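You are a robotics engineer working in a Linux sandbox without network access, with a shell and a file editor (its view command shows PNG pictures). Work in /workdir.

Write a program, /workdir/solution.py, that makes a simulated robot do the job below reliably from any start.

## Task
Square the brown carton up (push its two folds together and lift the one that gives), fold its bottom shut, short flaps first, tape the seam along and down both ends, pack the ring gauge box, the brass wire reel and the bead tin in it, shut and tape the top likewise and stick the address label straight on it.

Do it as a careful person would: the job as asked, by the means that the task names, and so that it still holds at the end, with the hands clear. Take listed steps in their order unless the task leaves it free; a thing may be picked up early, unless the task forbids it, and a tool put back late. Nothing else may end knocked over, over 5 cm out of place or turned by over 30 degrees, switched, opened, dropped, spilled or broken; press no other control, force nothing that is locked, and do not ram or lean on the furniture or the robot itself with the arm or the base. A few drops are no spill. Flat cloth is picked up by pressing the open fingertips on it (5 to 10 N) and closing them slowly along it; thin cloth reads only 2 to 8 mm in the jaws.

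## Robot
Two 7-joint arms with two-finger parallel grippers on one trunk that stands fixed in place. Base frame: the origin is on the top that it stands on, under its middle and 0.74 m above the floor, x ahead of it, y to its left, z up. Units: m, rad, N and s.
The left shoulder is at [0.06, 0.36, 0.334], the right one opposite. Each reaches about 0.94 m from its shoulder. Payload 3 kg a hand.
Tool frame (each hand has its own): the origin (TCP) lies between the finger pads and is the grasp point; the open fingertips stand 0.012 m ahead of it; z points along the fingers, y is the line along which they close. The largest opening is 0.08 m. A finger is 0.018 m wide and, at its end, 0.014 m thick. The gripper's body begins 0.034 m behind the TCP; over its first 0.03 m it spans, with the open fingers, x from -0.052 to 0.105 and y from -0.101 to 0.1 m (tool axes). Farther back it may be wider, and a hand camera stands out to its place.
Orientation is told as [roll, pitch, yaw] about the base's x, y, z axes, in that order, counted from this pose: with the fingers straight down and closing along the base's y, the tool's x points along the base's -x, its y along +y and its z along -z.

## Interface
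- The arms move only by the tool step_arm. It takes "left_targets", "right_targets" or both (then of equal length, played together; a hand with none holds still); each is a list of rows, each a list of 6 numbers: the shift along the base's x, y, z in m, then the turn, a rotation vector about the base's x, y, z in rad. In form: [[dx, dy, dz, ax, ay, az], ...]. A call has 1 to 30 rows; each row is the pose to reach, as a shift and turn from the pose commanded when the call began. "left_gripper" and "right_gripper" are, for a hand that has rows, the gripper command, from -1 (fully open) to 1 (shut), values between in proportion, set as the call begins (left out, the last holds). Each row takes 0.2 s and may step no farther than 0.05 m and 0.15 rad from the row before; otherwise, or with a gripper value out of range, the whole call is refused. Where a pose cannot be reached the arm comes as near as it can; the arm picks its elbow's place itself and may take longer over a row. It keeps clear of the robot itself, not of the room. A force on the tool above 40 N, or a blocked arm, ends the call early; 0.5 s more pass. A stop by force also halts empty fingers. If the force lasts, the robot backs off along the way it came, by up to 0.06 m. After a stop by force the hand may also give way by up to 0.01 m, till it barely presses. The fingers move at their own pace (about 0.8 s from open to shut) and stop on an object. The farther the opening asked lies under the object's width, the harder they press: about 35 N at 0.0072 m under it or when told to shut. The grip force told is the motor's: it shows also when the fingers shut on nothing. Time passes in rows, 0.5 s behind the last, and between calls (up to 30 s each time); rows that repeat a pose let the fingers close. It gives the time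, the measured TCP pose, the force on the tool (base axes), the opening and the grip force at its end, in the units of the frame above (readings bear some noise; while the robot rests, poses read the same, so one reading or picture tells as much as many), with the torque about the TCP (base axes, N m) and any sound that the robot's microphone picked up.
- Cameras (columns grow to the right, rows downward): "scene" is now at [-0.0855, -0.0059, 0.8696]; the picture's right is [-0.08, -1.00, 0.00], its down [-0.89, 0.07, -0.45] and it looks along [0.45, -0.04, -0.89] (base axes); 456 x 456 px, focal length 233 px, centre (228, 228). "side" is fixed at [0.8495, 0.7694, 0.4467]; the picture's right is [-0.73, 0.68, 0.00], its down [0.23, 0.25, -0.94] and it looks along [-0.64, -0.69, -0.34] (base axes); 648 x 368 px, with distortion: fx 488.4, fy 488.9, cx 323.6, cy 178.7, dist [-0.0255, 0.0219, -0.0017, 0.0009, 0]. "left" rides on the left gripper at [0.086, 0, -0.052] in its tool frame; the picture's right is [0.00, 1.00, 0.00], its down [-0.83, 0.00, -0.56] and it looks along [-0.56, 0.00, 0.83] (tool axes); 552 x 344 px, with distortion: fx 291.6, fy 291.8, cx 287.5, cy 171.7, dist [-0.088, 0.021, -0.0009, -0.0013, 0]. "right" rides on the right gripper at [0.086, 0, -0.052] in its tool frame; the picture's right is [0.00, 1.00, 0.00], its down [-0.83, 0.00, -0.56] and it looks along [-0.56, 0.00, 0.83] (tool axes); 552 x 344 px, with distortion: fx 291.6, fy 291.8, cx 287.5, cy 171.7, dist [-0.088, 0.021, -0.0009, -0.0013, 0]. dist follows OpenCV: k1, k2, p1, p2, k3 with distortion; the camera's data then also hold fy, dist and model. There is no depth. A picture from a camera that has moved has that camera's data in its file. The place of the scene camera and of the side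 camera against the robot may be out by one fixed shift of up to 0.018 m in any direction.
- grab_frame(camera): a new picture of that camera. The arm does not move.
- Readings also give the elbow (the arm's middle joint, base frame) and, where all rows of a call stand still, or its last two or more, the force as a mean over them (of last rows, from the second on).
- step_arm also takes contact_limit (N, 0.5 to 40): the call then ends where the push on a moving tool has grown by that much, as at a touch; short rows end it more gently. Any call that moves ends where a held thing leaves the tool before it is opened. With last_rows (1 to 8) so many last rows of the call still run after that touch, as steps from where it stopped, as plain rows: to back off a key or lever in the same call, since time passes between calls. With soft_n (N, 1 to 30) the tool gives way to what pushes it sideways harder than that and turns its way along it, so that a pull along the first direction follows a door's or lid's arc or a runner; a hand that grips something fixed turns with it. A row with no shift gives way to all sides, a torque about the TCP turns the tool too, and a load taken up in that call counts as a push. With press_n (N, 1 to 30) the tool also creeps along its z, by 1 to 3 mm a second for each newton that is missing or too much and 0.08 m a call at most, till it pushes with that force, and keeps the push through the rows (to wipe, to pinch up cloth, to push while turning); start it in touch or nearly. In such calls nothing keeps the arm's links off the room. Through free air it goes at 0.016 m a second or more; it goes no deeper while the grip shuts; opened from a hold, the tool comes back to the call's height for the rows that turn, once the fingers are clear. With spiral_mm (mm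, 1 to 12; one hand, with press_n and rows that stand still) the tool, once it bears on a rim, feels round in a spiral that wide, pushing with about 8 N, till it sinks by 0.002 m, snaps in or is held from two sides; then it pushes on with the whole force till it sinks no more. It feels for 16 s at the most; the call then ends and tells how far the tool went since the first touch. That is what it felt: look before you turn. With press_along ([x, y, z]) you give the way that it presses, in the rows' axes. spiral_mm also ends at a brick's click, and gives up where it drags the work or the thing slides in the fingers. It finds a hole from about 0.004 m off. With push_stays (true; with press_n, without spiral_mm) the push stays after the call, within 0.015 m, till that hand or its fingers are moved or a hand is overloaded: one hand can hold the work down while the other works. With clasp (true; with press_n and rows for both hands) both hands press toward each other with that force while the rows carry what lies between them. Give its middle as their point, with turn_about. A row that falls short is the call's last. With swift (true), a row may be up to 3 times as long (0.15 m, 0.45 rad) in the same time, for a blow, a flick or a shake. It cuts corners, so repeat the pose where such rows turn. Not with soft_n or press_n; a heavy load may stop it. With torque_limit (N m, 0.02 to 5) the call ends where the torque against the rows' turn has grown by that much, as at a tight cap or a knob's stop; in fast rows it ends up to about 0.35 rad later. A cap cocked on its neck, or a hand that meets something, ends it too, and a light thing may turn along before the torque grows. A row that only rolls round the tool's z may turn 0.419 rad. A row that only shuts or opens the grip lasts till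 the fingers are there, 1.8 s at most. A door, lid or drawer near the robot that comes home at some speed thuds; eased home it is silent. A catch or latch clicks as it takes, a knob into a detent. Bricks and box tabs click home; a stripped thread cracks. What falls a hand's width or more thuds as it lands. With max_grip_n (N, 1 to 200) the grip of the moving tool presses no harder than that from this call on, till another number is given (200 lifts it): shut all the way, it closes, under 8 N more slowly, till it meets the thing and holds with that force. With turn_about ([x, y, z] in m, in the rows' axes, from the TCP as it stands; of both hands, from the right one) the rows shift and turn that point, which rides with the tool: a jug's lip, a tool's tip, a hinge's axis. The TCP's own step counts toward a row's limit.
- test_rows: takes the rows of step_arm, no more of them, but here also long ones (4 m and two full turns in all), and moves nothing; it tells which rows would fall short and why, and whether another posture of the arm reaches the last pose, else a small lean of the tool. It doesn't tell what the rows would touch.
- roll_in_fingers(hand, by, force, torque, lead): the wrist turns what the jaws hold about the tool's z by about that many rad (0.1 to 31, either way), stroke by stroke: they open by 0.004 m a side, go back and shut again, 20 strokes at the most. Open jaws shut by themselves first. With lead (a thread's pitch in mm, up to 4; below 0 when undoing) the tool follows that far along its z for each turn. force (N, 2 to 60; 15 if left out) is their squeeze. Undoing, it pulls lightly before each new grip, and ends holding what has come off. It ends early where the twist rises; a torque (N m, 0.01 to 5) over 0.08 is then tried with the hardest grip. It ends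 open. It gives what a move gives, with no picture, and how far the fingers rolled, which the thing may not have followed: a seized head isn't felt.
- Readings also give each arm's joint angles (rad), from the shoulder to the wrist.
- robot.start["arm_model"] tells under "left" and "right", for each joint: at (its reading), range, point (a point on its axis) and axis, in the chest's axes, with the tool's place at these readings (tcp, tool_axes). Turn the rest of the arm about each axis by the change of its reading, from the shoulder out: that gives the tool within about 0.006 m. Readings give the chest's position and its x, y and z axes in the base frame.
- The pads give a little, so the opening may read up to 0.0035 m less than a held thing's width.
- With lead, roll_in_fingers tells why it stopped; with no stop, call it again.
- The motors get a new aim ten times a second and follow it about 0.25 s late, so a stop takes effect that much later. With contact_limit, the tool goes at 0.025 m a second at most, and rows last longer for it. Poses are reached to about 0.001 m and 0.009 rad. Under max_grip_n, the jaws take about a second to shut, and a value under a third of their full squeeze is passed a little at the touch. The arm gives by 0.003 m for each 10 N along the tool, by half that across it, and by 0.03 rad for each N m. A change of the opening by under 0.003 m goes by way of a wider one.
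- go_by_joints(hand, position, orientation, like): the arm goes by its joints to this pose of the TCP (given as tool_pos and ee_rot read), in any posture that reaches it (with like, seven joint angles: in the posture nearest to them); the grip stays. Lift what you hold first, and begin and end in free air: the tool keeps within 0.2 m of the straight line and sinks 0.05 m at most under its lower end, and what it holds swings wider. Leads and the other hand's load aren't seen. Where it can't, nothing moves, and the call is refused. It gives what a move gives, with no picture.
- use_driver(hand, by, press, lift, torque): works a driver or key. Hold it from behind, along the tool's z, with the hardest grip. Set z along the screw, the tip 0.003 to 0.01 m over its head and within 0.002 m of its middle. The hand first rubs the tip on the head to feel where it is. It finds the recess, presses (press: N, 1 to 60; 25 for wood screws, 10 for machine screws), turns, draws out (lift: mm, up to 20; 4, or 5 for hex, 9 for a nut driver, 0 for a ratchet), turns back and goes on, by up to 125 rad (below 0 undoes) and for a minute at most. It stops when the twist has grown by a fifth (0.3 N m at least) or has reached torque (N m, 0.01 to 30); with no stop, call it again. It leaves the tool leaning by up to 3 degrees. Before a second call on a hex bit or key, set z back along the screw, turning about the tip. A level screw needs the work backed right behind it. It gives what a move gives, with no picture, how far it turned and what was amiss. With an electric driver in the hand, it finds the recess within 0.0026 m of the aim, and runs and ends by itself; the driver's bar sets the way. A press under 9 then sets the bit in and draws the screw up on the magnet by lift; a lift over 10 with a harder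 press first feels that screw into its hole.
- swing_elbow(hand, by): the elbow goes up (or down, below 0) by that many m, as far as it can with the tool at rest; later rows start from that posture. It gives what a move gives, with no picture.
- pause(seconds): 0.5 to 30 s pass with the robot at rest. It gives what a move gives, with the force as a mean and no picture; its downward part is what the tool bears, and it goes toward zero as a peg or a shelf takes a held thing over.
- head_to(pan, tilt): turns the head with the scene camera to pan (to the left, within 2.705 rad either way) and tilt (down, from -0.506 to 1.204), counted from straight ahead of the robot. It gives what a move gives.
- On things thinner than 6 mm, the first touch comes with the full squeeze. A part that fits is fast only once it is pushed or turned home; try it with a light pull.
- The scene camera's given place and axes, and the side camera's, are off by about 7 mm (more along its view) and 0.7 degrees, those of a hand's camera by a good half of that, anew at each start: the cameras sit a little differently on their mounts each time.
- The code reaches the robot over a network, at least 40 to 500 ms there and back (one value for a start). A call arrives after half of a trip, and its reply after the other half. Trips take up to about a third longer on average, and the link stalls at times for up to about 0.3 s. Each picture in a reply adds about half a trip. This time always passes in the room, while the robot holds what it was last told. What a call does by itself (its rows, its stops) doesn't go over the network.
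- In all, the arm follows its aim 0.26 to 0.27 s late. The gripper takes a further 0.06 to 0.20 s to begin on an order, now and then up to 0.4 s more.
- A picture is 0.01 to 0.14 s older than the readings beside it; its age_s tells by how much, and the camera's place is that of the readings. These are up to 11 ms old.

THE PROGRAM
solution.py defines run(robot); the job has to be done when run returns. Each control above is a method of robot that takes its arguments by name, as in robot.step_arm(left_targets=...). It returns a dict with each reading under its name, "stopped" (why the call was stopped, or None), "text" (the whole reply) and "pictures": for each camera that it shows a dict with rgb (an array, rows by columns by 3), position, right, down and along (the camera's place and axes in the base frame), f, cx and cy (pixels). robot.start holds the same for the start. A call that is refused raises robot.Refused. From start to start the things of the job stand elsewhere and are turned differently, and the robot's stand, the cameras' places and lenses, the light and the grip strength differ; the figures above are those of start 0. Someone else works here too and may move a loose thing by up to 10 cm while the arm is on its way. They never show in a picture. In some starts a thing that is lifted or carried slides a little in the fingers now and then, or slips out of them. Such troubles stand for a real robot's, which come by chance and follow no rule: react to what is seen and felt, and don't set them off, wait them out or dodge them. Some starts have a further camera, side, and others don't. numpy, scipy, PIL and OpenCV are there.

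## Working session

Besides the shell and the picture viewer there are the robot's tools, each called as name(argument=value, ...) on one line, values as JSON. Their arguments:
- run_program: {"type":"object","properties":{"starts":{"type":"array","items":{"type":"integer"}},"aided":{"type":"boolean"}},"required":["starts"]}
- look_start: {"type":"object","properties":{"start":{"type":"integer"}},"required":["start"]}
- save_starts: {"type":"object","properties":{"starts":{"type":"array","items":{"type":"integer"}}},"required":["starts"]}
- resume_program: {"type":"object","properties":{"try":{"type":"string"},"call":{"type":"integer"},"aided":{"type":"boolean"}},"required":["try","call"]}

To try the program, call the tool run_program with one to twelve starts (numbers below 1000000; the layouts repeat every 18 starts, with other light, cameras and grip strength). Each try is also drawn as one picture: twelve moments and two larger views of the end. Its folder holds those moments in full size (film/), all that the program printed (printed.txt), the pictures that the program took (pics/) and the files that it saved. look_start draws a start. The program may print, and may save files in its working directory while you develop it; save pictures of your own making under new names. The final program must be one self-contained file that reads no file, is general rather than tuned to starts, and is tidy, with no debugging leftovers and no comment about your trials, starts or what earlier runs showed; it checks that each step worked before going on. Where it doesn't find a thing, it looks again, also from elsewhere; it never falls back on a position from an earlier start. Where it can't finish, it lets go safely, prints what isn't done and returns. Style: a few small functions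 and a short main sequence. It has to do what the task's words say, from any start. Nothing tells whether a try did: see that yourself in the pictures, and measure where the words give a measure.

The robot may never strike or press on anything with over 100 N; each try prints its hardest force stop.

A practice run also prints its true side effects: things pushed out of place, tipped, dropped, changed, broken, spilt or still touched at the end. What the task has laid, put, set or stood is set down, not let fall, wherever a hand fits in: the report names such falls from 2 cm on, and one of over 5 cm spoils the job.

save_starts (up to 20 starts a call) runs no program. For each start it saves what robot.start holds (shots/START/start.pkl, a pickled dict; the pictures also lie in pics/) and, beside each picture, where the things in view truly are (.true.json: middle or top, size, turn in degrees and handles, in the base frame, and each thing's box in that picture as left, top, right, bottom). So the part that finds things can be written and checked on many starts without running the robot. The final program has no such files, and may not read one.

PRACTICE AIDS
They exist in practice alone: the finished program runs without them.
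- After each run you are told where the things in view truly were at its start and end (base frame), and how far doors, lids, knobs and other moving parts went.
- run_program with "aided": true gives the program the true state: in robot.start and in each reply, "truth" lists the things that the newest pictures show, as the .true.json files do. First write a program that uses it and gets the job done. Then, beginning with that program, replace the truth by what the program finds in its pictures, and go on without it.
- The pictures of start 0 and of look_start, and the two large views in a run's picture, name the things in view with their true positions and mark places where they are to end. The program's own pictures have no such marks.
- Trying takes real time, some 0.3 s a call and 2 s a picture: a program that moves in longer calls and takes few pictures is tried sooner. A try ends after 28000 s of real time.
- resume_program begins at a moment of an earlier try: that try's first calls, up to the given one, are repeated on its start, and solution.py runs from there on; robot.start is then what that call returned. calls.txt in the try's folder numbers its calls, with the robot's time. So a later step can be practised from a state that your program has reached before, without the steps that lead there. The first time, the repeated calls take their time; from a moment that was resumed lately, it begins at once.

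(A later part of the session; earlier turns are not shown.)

View /tmp/m.png

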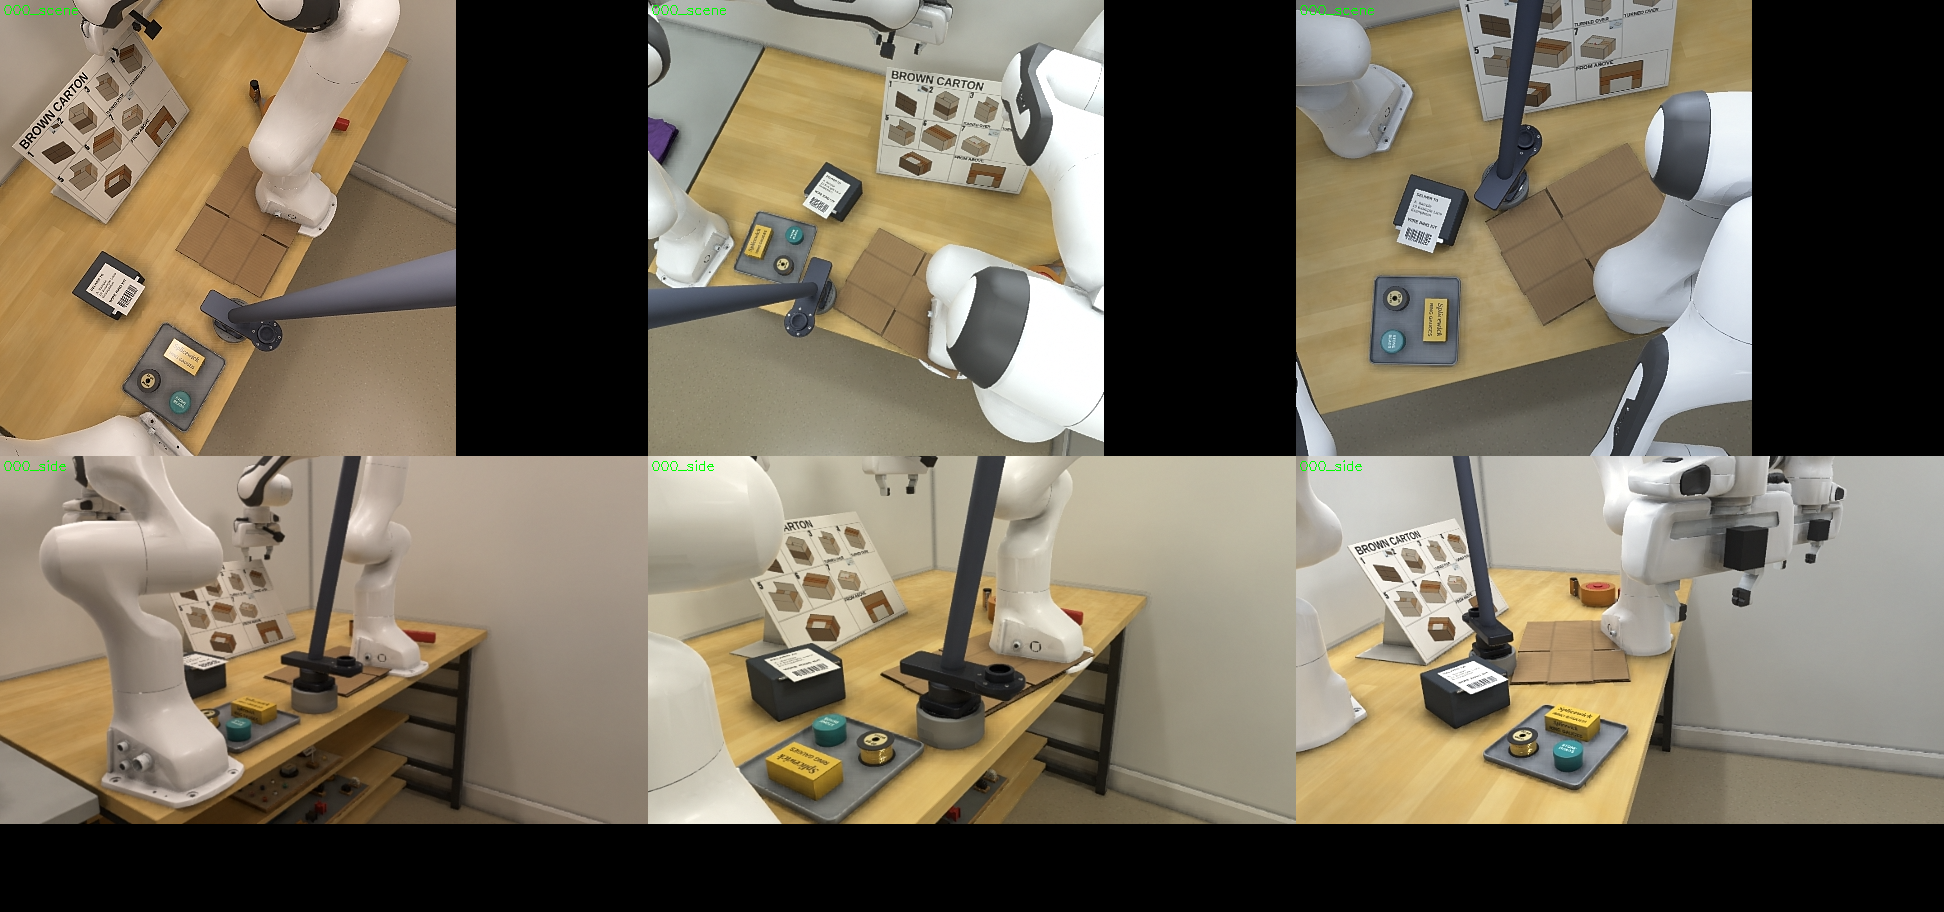

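```bash
cd /workdir; cat dev/dry.py; cat dev/kin.py; grep -n -B3 -A3 "left the tool" runs/044_start60/log.txt runs/044_start73/log.txt | cut -c1-230
```

```text
"""kinematic dry run: dry.py edge phase[,phase] [gunx guny gunyaw]"""
import sys,glob,traceback,numpy as np
from kin import *
G={}; exec(compile(''.join(open(f).read() for f in sorted(glob.glob('/workdir/src/*.py'))),'src','exec'),G)
at,rz=G['at'],G['rz']
class Fake:
    Refused=RuntimeError
    def __init__(s): s.q={h:np.array(G['PARK_JOINTS']) for h in ('left','right')}; s.o={'left':.08,'right':.08}; s.verbose=False; s.rec=[]; s.start=s.state()
    def state(s,stop=None):
        d={'stopped':stop,'text':''}
        for h in s.q:
            p,R=fk(h,s.q[h]); d.update({h+'_tool_pos':p,h+'_ee_rot':Rot.from_matrix(R@DOWN).as_euler('xyz'),h+'_contact_force':np.zeros(3),h+'_torque':np.zeros(3),h+'_opening':s.o[h],h+'_joint angles':s.q[h]})
        return d
    def where(s):
        f=[f for f in traceback.extract_stack() if f.filename=='src' and f.name not in ('call','move','go','grip','posture','park','roll','press')]; return f'{f[-1].name}:{f[-1].lineno}'
    def step_arm(s,**k):
        Q={}
        for h in s.q:
            if h+'_gripper' in k: s.o[h]=0.04*(1-k[h+'_gripper']) or (0.047 if s.where().startswith('pick') else 0)
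            if h+'_targets' in k:
                p,R=fk(h,s.q[h]); rows=np.array(k[h+'_targets']); Q[h]=track(h,s.q[h],[(p+r[:3],Rot.from_rotvec(r[3:]).as_matrix()@R) for r in rows],step=0.03)
        n=len(rows); s.rec.append((s.where(),{h:[fk(h,q) for q in Q[h]] for h in Q},{h:Q.get(h,[s.q[h]]*n) for h in s.q},dict(s.o))); idx=sorted(set(range(0,n,3))|{n-1}); out=[]
        for h in Q:
            m=min((margin(q),int(np.argmin(np.minimum(q-LO,HI-q)))+1) for q in Q[h]); g=min(selfgap(h,Q[h][i]) for i in idx); s.q[h]=Q[h][-1]
            if s.verbose or m[0]<0.04 or (g[0]<0.005 and g[2]!='table'): out.append(f'{h[0].upper()} m={m[0]:.2f}(j{m[1]}) gap={g[0]:.3f} {g[1]}-{g[2]} q={np.round(s.q[h],1).tolist()}')
        gg=min(gap(*[caps(h,Q[h][i] if h in Q else s.q[h],s.o[h]) for h in s.q]) for i in idx)
        if gg[0]<0.0: out.append('ARMS %.3f %s-%s'%gg)
        gl=min(gap(*[{k:v for k,v in caps(h,Q[h][i] if h in Q else s.q[h],s.o[h]).items() if k[0]=='l'} for h in s.q]) for i in idx)
        if gl[0]<0.035: out.append('LINKS %.3f %s-%s'%gl)
        for h in Q:
            sv=min(np.linalg.svd(jac(Q[h][i])[2]*np.array([1,1,1,.3,.3,.3])[:,None])[1][-1] for i in idx)
            if sv<0.035: out.append(f'{h[0].upper()} SING {sv:.3f} q={np.round(s.q[h],1).tolist()}')
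        if out: print(s.where(),' | '.join(out).replace(', ',' '))
        return s.state('as was asked' if 'contact_limit' in k and s.where()[:4] not in ('pick','stow') else None)
    def go_by_joints(s,hand,position,orientation,like):
        s.rec.append((s.where(),hand,(np.array(position),Rot.from_euler('xyz',orientation).as_matrix()@DOWN),s.q[hand])); S=family(hand,*s.rec[-1][2],ds=0.1)
        if not S: print(s.where(),'UNREACHABLE'); return s.state()
        q=min(S,key=lambda q:np.linalg.norm(q-like))
        if s.verbose or (q[1]*s.q[hand][1]<0 and abs(q[0]-s.q[hand][0])>0.8 and like is not G['PARK_JOINTS'] and 'park' not in ''.join(f.name for f in traceback.extract_stack())): print(s.where(),hand,'posture',np.round(s.q[hand],1),'->',np.round(q,1))
        s.q[hand]=q; return s.state()
    def grab_frame(s,**k): pass
    def pause(s,**k): return s.state()
import json
def layout(k):
    T={}
    for f in glob.glob(f'/workdir/shots/{k}/pics/*.true.json'):
        d=json.load(open(f)); d=d if isinstance(d,list) else d.get('things',d)
        for t in d: T[t['name']]=t
    return T
EDGE={11:.372,12:.372,16:.372,13:.322}
GUN={0:(0.0675,0.559,10),2:(0.062,0.641,-10),6:(0.016,0.56,10),11:(0.037,0.641,-9.5),12:(0.016,0.56,10),16:(0.037,0.641,-9.5),13:(-0.04,0.595,1)}
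def dry(k,phases,verbose=False):
    f=Fake(); f.verbose=verbose; rig=G['Rig'](f); T=layout(k); fr=lambda n:at(*T[n]['centre'])@rz(T[n]['yaw'])
    G['Rig'].view=lambda s,h:None
    g=GUN.get(k,GUN[0]); known={'tape gun':at(*g[:2],.029)@rz(g[2]),'address label':fr('address label')@rz(-90),**{n:fr(n) for n in G['ITEMS']}}
    known['tray']=at(*np.mean([known[n][:3,3] for n in G['ITEMS']],axis=0)); c=T.get('brown carton',{'centre':[.25,.135],'yaw':90})
    known['flat carton']=at(*c['centre'][:2])@rz(c['yaw']-90)@at(0,-.105); rig.things=dict(known); rig.packed=set()
    def glance(rig,view,name,reach=0):
        if name!='flat carton': rig.things[name]=known[name]
        return True
    G.update(require=lambda c,m:None,glance=glance,fit=lambda v,m,guess,*a:(guess,1.0),tape_shows=lambda *a:True)
    G['settle'](rig,at(EDGE.get(k,.422))); rig.box=rig.spot
    for p in phases: print('==',k,p); G[p](rig)
    if '-o' in sys.argv: optimise(f.rec)
    return f
def optimise(rec):
    for i,(w,h,pose,q_in) in enumerate(rec):
        if not isinstance(h,str) or np.allclose(pose[0],[.48,.36*(1 if h=='left' else -1),.33]): continue
        o='left' if h=='right' else 'right'; S=[]; O=[]
        for r in rec[i+1:]:
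            if isinstance(r[1],str):
                if r[1]==h: break
                continue
            if r[0].startswith('park') or (h in r[1] and np.allclose(r[1][h][-1][0],[.48,.36*(1 if h=='left' else -1),.33],atol=.002)): break
            n=len(r[2][h])
            for j in sorted(set(range(2,n,4))|{n-1}): S.append(fk(h,r[2][h][j])); O.append((caps(o,r[2][o][j],r[3][o]),r[3][h]))
        res=[]
        for q0 in [q_in]+family(h,*pose,ds=0.3):
            if q0 is not q_in and (abs(q0[0])>1.9 or abs(q0[2])>1.9): continue
            Q=track(h,q0,S,step=0.05); m=min(margin(q) for q in [q0]+Q)
            if m<-0.1 and q0 is not q_in: continue
            g=min(selfgap(h,q) for q in Q); a=min(gap({k:v for k,v in caps(h,q,op).items() if k[0]=='l'},c) for q,(c,op) in zip(Q,O))
            sv=min(np.linalg.svd(jac(q)[2]*np.array([1,1,1,.3,.3,.3])[:,None])[1][-1] for q in Q)
            res.append((5*min(sv,.06)+min(m,.3)+5*min(g[0] if g[2]!='table' else .04,.04)+5*min(a[0],.05)-.025*np.linalg.norm(q0-q_in),m,g,a,q0,sv))
        f=lambda r:('m=%.2f sv=%.3f'%(r[1],r[5])+' s=%.3f %s-%s'%r[2]+' a=%.3f %s-%s '%r[3]+str(np.round(r[4],1).tolist())).replace(', ',' ')
        print('OPT',w,h[0],'IN',f(res[0]),'BEST',f(max(res,key=lambda t:t[0])))
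if __name__=='__main__':
    for e in sys.argv[1].split(','): dry(int(e),sys.argv[2].split(','),verbose='-v' in sys.argv)
"""Own kinematic + capsule model of the (mirror symmetric) two-arm robot. Everything is computed for the RIGHT arm; left by mirroring."""
import numpy as np
from lib import *
LO = np.array([-2.862, -1.728, -2.862, 0.105, -2.862, -0.576, -3.648]); HI = np.array([2.862, 1.728, 2.862, 3.037, 2.862, 3.124, 2.077])
M = np.diag([1., -1., 1.])
def Rz(a): c, s = np.cos(a), np.sin(a); return np.array([[c, -s, 0], [s, c, 0], [0, 0, 1]])
def Ry(a): c, s = np.cos(a), np.sin(a); return np.array([[c, 0, s], [0, 1, 0], [-s, 0, c]])
def chain(q):
    S = V(0.06, -0.36, 0.334)
    R1 = Rz(q[0]); R2 = R1 @ Ry(q[1]); R3 = R2 @ Rz(q[2]); E = S + R3 @ V(0.0825, 0, 0.316)
    R4 = R3 @ Ry(q[3]); W = E + R4 @ V(-0.0825, 0, 0.384); R5 = R4 @ Rz(q[4]); R6 = R5 @ Ry(q[5])
    F = W + R6 @ V(-0.088, 0, 0); R7 = R6 @ Rz(q[6]); T = F + R7 @ V(0, 0, 0.207)
    pts = [S, S, S, E, W, W, F]; ax = [Z, R1[:, 1], R2[:, 2], R3[:, 1], R4[:, 2], R5[:, 1], R6[:, 2]]
    return T, R7, np.array(pts), np.array(ax), (R1, R2, R3, R4, R5, R6, R7)
def mir(h, p, R): return (p, R) if h == 'right' else (M @ p, M @ R @ M)
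def fk(h, q):
    T, R, *_ = chain(q); return mir(h, T, R)
def jac(q):
    T, R, P, A, _ = chain(q); return T, R, np.vstack([np.cross(A, T - P).T, A.T])
def swivel_ik(h, p, R, n=72):
    """all analytic solutions over q7 samples"""
    p, R = mir(h, np.asarray(p, float), R); out = []; S = V(0.06, -0.36, 0.334)
    a, b = np.hypot(.0825, .316), np.hypot(.0825, .384); off = np.arctan2(.0825, .316) + np.arctan2(.0825, .384)
    for q7 in np.linspace(LO[6], HI[6], n):
        R6 = R @ Rz(-q7); W = p - 0.207 * R[:, 2] + 0.088 * R6[:, 0]; d = np.linalg.norm(W - S)
        c = (d * d - a * a - b * b) / (2 * a * b)
        if abs(c) > 1: continue
        q4 = np.arccos(c) + off
        if q4 > HI[3]: continue
        w4 = Ry(-q4) @ V(.0825, 0, .316) + V(-.0825, 0, .384); w6 = R6.T @ (W - S)
        # Rz(-q5) w4 = Ry(q6) w6
        s5 = -w6[1] / w4[0]
        if abs(s5) > 1: continue
        for q5 in (np.arcsin(s5), np.pi - np.arcsin(s5)):
            q5 = (q5 + np.pi) % (2 * np.pi) - np.pi
            w5 = Rz(-q5) @ w4; q6 = np.arctan2(w5[0], w5[2]) - np.arctan2(w6[0], w6[2]); q6 = (q6 + 1) % (2 * np.pi) - 1
            R3 = R6 @ Ry(-q6) @ Rz(-q5) @ Ry(-q4)
            for sg in (1, -1):
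                q2 = sg * np.arccos(np.clip(R3[2, 2], -1, 1)); q1 = np.arctan2(sg * R3[1, 2], sg * R3[0, 2]); q3 = np.arctan2(sg * R3[2, 1], -sg * R3[2, 0])
                q = np.array([q1, q2, q3, q4, q5, q6, q7])
                if (q >= LO).all() and (q <= HI).all(): out.append(q)
    return out
def caps(h, q, opening=0.08):
    T, R, P, A, (R1, R2, R3, R4, R5, R6, R7) = chain(q); S, E, W, F = P[0], P[3], P[4], P[6]
    c = {'base': (V(.06, -.36, .0), V(.06, -.36, .10), .095), 'l1': (V(.06, -.36, .14), S, .065), 'l2': (S - .06 * A[1], S + .06 * A[1], .062),
         'l3': (S + .07 * A[2], S + .24 * A[2], .062), 'l4': (E - .06 * A[3], E + .06 * A[3], .06), 'l5': (W - .31 * A[4], W - .21 * A[4], .06),
         'l5b': (W - .2 * A[4] - .08 * A[5], W - .08 * A[5], .04), 'l6': (W - .07 * A[5], W + .01 * A[5], .055), 'l7': (F - .04 * A[6], F + .08 * A[6], .048),
         'l7b': (F + .082 * A[6], F + .082 * A[6] + .06 * R7[:, 0], .03),
         'hand': (T + R @ V(0, -.075, -.065), T + R @ V(0, .075, -.065), .032), 'cam': (T + R @ V(.03, 0, -.085), T + R @ V(.09, 0, -.055), .018),
         'box': (T + R @ V(-.04, 0, -.085), T + R @ V(-.04, 0, -.055), .018)}
    for s in (1, -1): c[f'f{s}'] = (T + R @ V(0, s * (opening / 2 + .007), .004), T + R @ V(0, s * (opening / 2 + .013), -.034), .008)
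    if h == 'left': c = {k: (M @ a, M @ b, r) for k, (a, b, r) in c.items()}
    return c
def segdist(a, b, c, d):
    u, v, w = b - a, d - c, a - c; A, B, C, D, E = u @ u, u @ v, v @ v, u @ w, v @ w; den = A * C - B * B
    s = min(1, max(0, (B * E - C * D) / den)) if den > 1e-12 else 0
    t = min(1, max(0, (B * s + E) / C)); s = min(1, max(0, (B * t - D) / A))
    return np.linalg.norm(w + s * u - t * v)
POLE = {'pole': (V(0, 0, 0), V(-0.09, 0, 0.85), .025), 'plate': (V(-.06, 0, .085), V(.06, 0, .085), .035), 'foot': (V(0, 0, 0), V(0, 0, .03), .05)}
def gap(c1, c2):
    return min(((segdist(a, b, c, d) - r - s, k, l) for k, (a, b, r) in c1.items() for l, (c, d, s) in c2.items()))
def selfgap(h, q):
    c = caps(h, q); far = {k: c[k] for k in ('l5b', 'l6', 'l7', 'l7b', 'hand', 'cam', 'box', 'f1', 'f-1')}
    g = gap(far, {**{k: c[k] for k in ('base', 'l1', 'l2')}, **POLE})
    g = min(g, gap({k: c[k] for k in ('hand', 'cam', 'box')}, {k: c[k] for k in ('l5b', 'l5')}))
    t = min((min(a[2], b[2]) - r, k, 'table') for k, (a, b, r) in c.items() if k in ('l4', 'l5', 'l5b', 'l6', 'l7', 'l7b') )
    return min(g, t)
def margin(q): return np.min(np.minimum(q - LO, HI - q))
def best(h, p, R, n=72):
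    s = [(min(margin(q), 0.4) + 5 * min(selfgap(h, q)[0], 0.04) - 0.03 * (abs(q[0]) + abs(q[2]) + abs(q[4])), q) for q in swivel_ik(h, p, R, n) if abs(q[2]) < 2.0 and abs(q[0]) < 2.2]
    return max(s, key=lambda t: t[0])[1] if s else None
def report(h, p, R, tag=''):
    q = best(h, p, R)
    if q is None: print(tag, h, 'UNREACHABLE'); return
    g = selfgap(h, q); print(tag, h, np.round(q, 2), 'margin %.2f' % margin(q), 'gap %.3f %s-%s' % g); return q
def track(h, q, poses, w=np.ones(7), step=0.01, null=0.0, home=None):
    """follow poses by pseudo-inverse; returns q at each pose"""
    q = np.array(q, float); out = []
    for p, R in poses:
        p, R = mir(h, np.asarray(p, float), R); p0, R0, _ = jac(q); a = rotvec(R @ R0.T)
        n = int(max(np.linalg.norm(p - p0) / step, np.linalg.norm(a) / (3 * step))) + 1
        for i in list(range(1, n + 1)) + [n, n]:
            T, Rq, J = jac(q); e = np.r_[p0 + (p - p0) * i / n - T, rotvec(Rot.from_rotvec(a * i / n).as_matrix() @ R0 @ Rq.T)]
            Jw = J * w; Ji = w[:, None] * (Jw.T @ np.linalg.inv(Jw @ Jw.T + 1e-5 * np.eye(6))); dq = Ji @ e
            if null: dq += (np.eye(7) - Ji @ J) @ (null * ((LO + HI) / 2 if home is None else home) - null * q)
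            q = q + dq
        out.append(q.copy())
    return out
def search(h, S, tag='', n=60, step=0.03):
    res = []
    for q0 in swivel_ik(h, *S[0], n=n):
        if abs(q0[0]) > 2 or abs(q0[2]) > 2 or margin(q0) < 0.03: continue
        Q = track(h, q0, S, step=step); m = min(margin(q) for q in Q)
        if m < 0 or np.linalg.norm(fk(h, Q[-1])[0] - S[-1][0]) > 0.002: continue
        g = min(selfgap(h, q) for q in Q); res.append((min(m, 0.35) + 5 * min(g[0], 0.04) - 0.02 * (abs(q0[0]) + abs(q0[2])), m, g, q0, Q[-1]))
    res.sort(key=lambda t: -t[0])
    if tag: print(tag, h[0], len(res), *((round(res[0][1], 2), '%.3f %s %s' % res[0][2], np.round(res[0][3], 1), np.round(res[0][4], 1)) if res else ()))
    return res

def family(h, p, R, ds=0.2):
    """postures for a pose, evenly spread along the self-motion"""
    out = []; pm, Rm = mir(h, np.asarray(p, float), R)
    for q0 in swivel_ik(h, p, R, 90):
        if any(np.linalg.norm(q0 - q) < ds * 1.2 for q in out): continue
        out.append(q0)
        for sg in (1, -1):
            q = q0.copy(); prev = None
            for i in range(300):
                T, Rq, J = jac(q); n = np.linalg.svd(J)[2][-1]
                n = n * (sg if prev is None else np.sign(n @ prev)); prev = n
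                q = q + n * ds / 4 + np.linalg.pinv(J) @ np.r_[pm - T, rotvec(Rm @ Rq.T)]
                if margin(q) < 0: break
                if i % 4 == 3:
                    if any(np.linalg.norm(q - o) < ds * 0.6 for o in out): break
                    out.append(q.copy())
    return out
runs/044_start60/log.txt-257-[159] st2 R p=[0.2752 -0.2124 0.0679] F=[-0.2 -0.2 0.6] T=[0.0 -0.0 -0.0] o=0.0606 q=[0.3 0.1 0.3 2.8 -0.3 0.8 -0.1]  
runs/044_start60/log.txt-258-[160] st10 R p=[0.2666 -0.2308 0.033] F=[0.8 0.1 0.3] T=[0.0 0.0 0.0] o=0.0606 q=[0.3 0.2 0.3 2.8 -0.5 0.7 -0.0]  
runs/044_start60/log.txt-259-[161] st5 R p=[0.2664 -0.2309 0.0328] F=[0.2 0.4 0.5] T=[-0.0 0.0 0.0] o=0.0446 q=[0.3 0.2 0.3 2.8 -0.5 0.7 -0.0]  
runs/044_start60/log.txt:260:[162] st7 R p=[0.3217 -0.2122 0.2284] F=[-0.2 0.7 0.2] T=[-0.0 0.0 0.0] o=0.0 q=[0.3 -0.3 0.3 2.6 -0.2 1.3 -0.4] stopped in row 7 (right hand): the held thing left the tool 
runs/044_start60/log.txt:261:!! [162] pack: a move was stopped in row 7 (right hand): the held thing left the tool; the commanded pose is now the measured one
runs/044_start60/log.txt-262--- let_go
runs/044_start60/log.txt-263-[163] st5 L p=[0.4794 0.3604 0.3299] F=[-0.2 0.8 -0.2] T=[0.0 0.0 0.0] o=0.0799 q=[0.0 -0.4 -0.0 2.5 -0.0 1.0 0.0]  
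runs/044_start60/log.txt-264-[164] st7 L p=[0.4797 0.3601 0.4091] F=[0.8 0.9 -0.9] T=[0.0 0.0 0.0] o=0.0799 q=[0.0 -0.4 -0.0 2.3 -0.0 1.3 0.0]  
--
runs/044_start73/log.txt-128-[71] pic left
runs/044_start73/log.txt-129-[72] st4 L p=[0.2561 0.5679 0.0294] F=[-0.4 0.0 0.1] T=[0.0 -0.0 -0.0] o=0.0799 q=[-0.4 0.2 -0.3 2.8 -0.3 0.5 -0.3]  
runs/044_start73/log.txt-130-[73] st5 L p=[0.2562 0.5679 0.0297] F=[0.0 0.5 0.0] T=[0.1 -0.0 0.1] o=0.0217 q=[-0.4 0.2 -0.3 2.8 -0.3 0.5 -0.3]  
runs/044_start73/log.txt:131:[74] st11 L p=[0.4621 0.5302 0.1785] F=[0.4 -0.7 0.4] T=[0.0 -0.0 0.0] o=0.0002 q=[-0.2 0.1 -0.2 2.3 -0.1 1.1 -0.4] stopped in row 10 (left hand): the held thing left the tool 
runs/044_start73/log.txt:132:!! [74] shut_bottom: a move was stopped in row 10 (left hand): the held thing left the tool; the commanded pose is now the measured one
runs/044_start73/log.txt-133--- let_go
runs/044_start73/log.txt-134-[75] st5 L p=[0.4604 0.5318 0.1785] F=[0.2 0.2 0.2] T=[-0.0 0.0 -0.0] o=0.016 q=[-0.2 0.1 -0.2 2.3 -0.1 1.1 -0.4]  
runs/044_start73/log.txt-135-[76] st10 L p=[0.4812 0.5328 0.2993] F=[1.0 0.3 -0.6] T=[-0.0 0.0 0.0] o=0.016 q=[-0.2 0.0 -0.2 2.1 -0.1 1.4 -0.4]  
```

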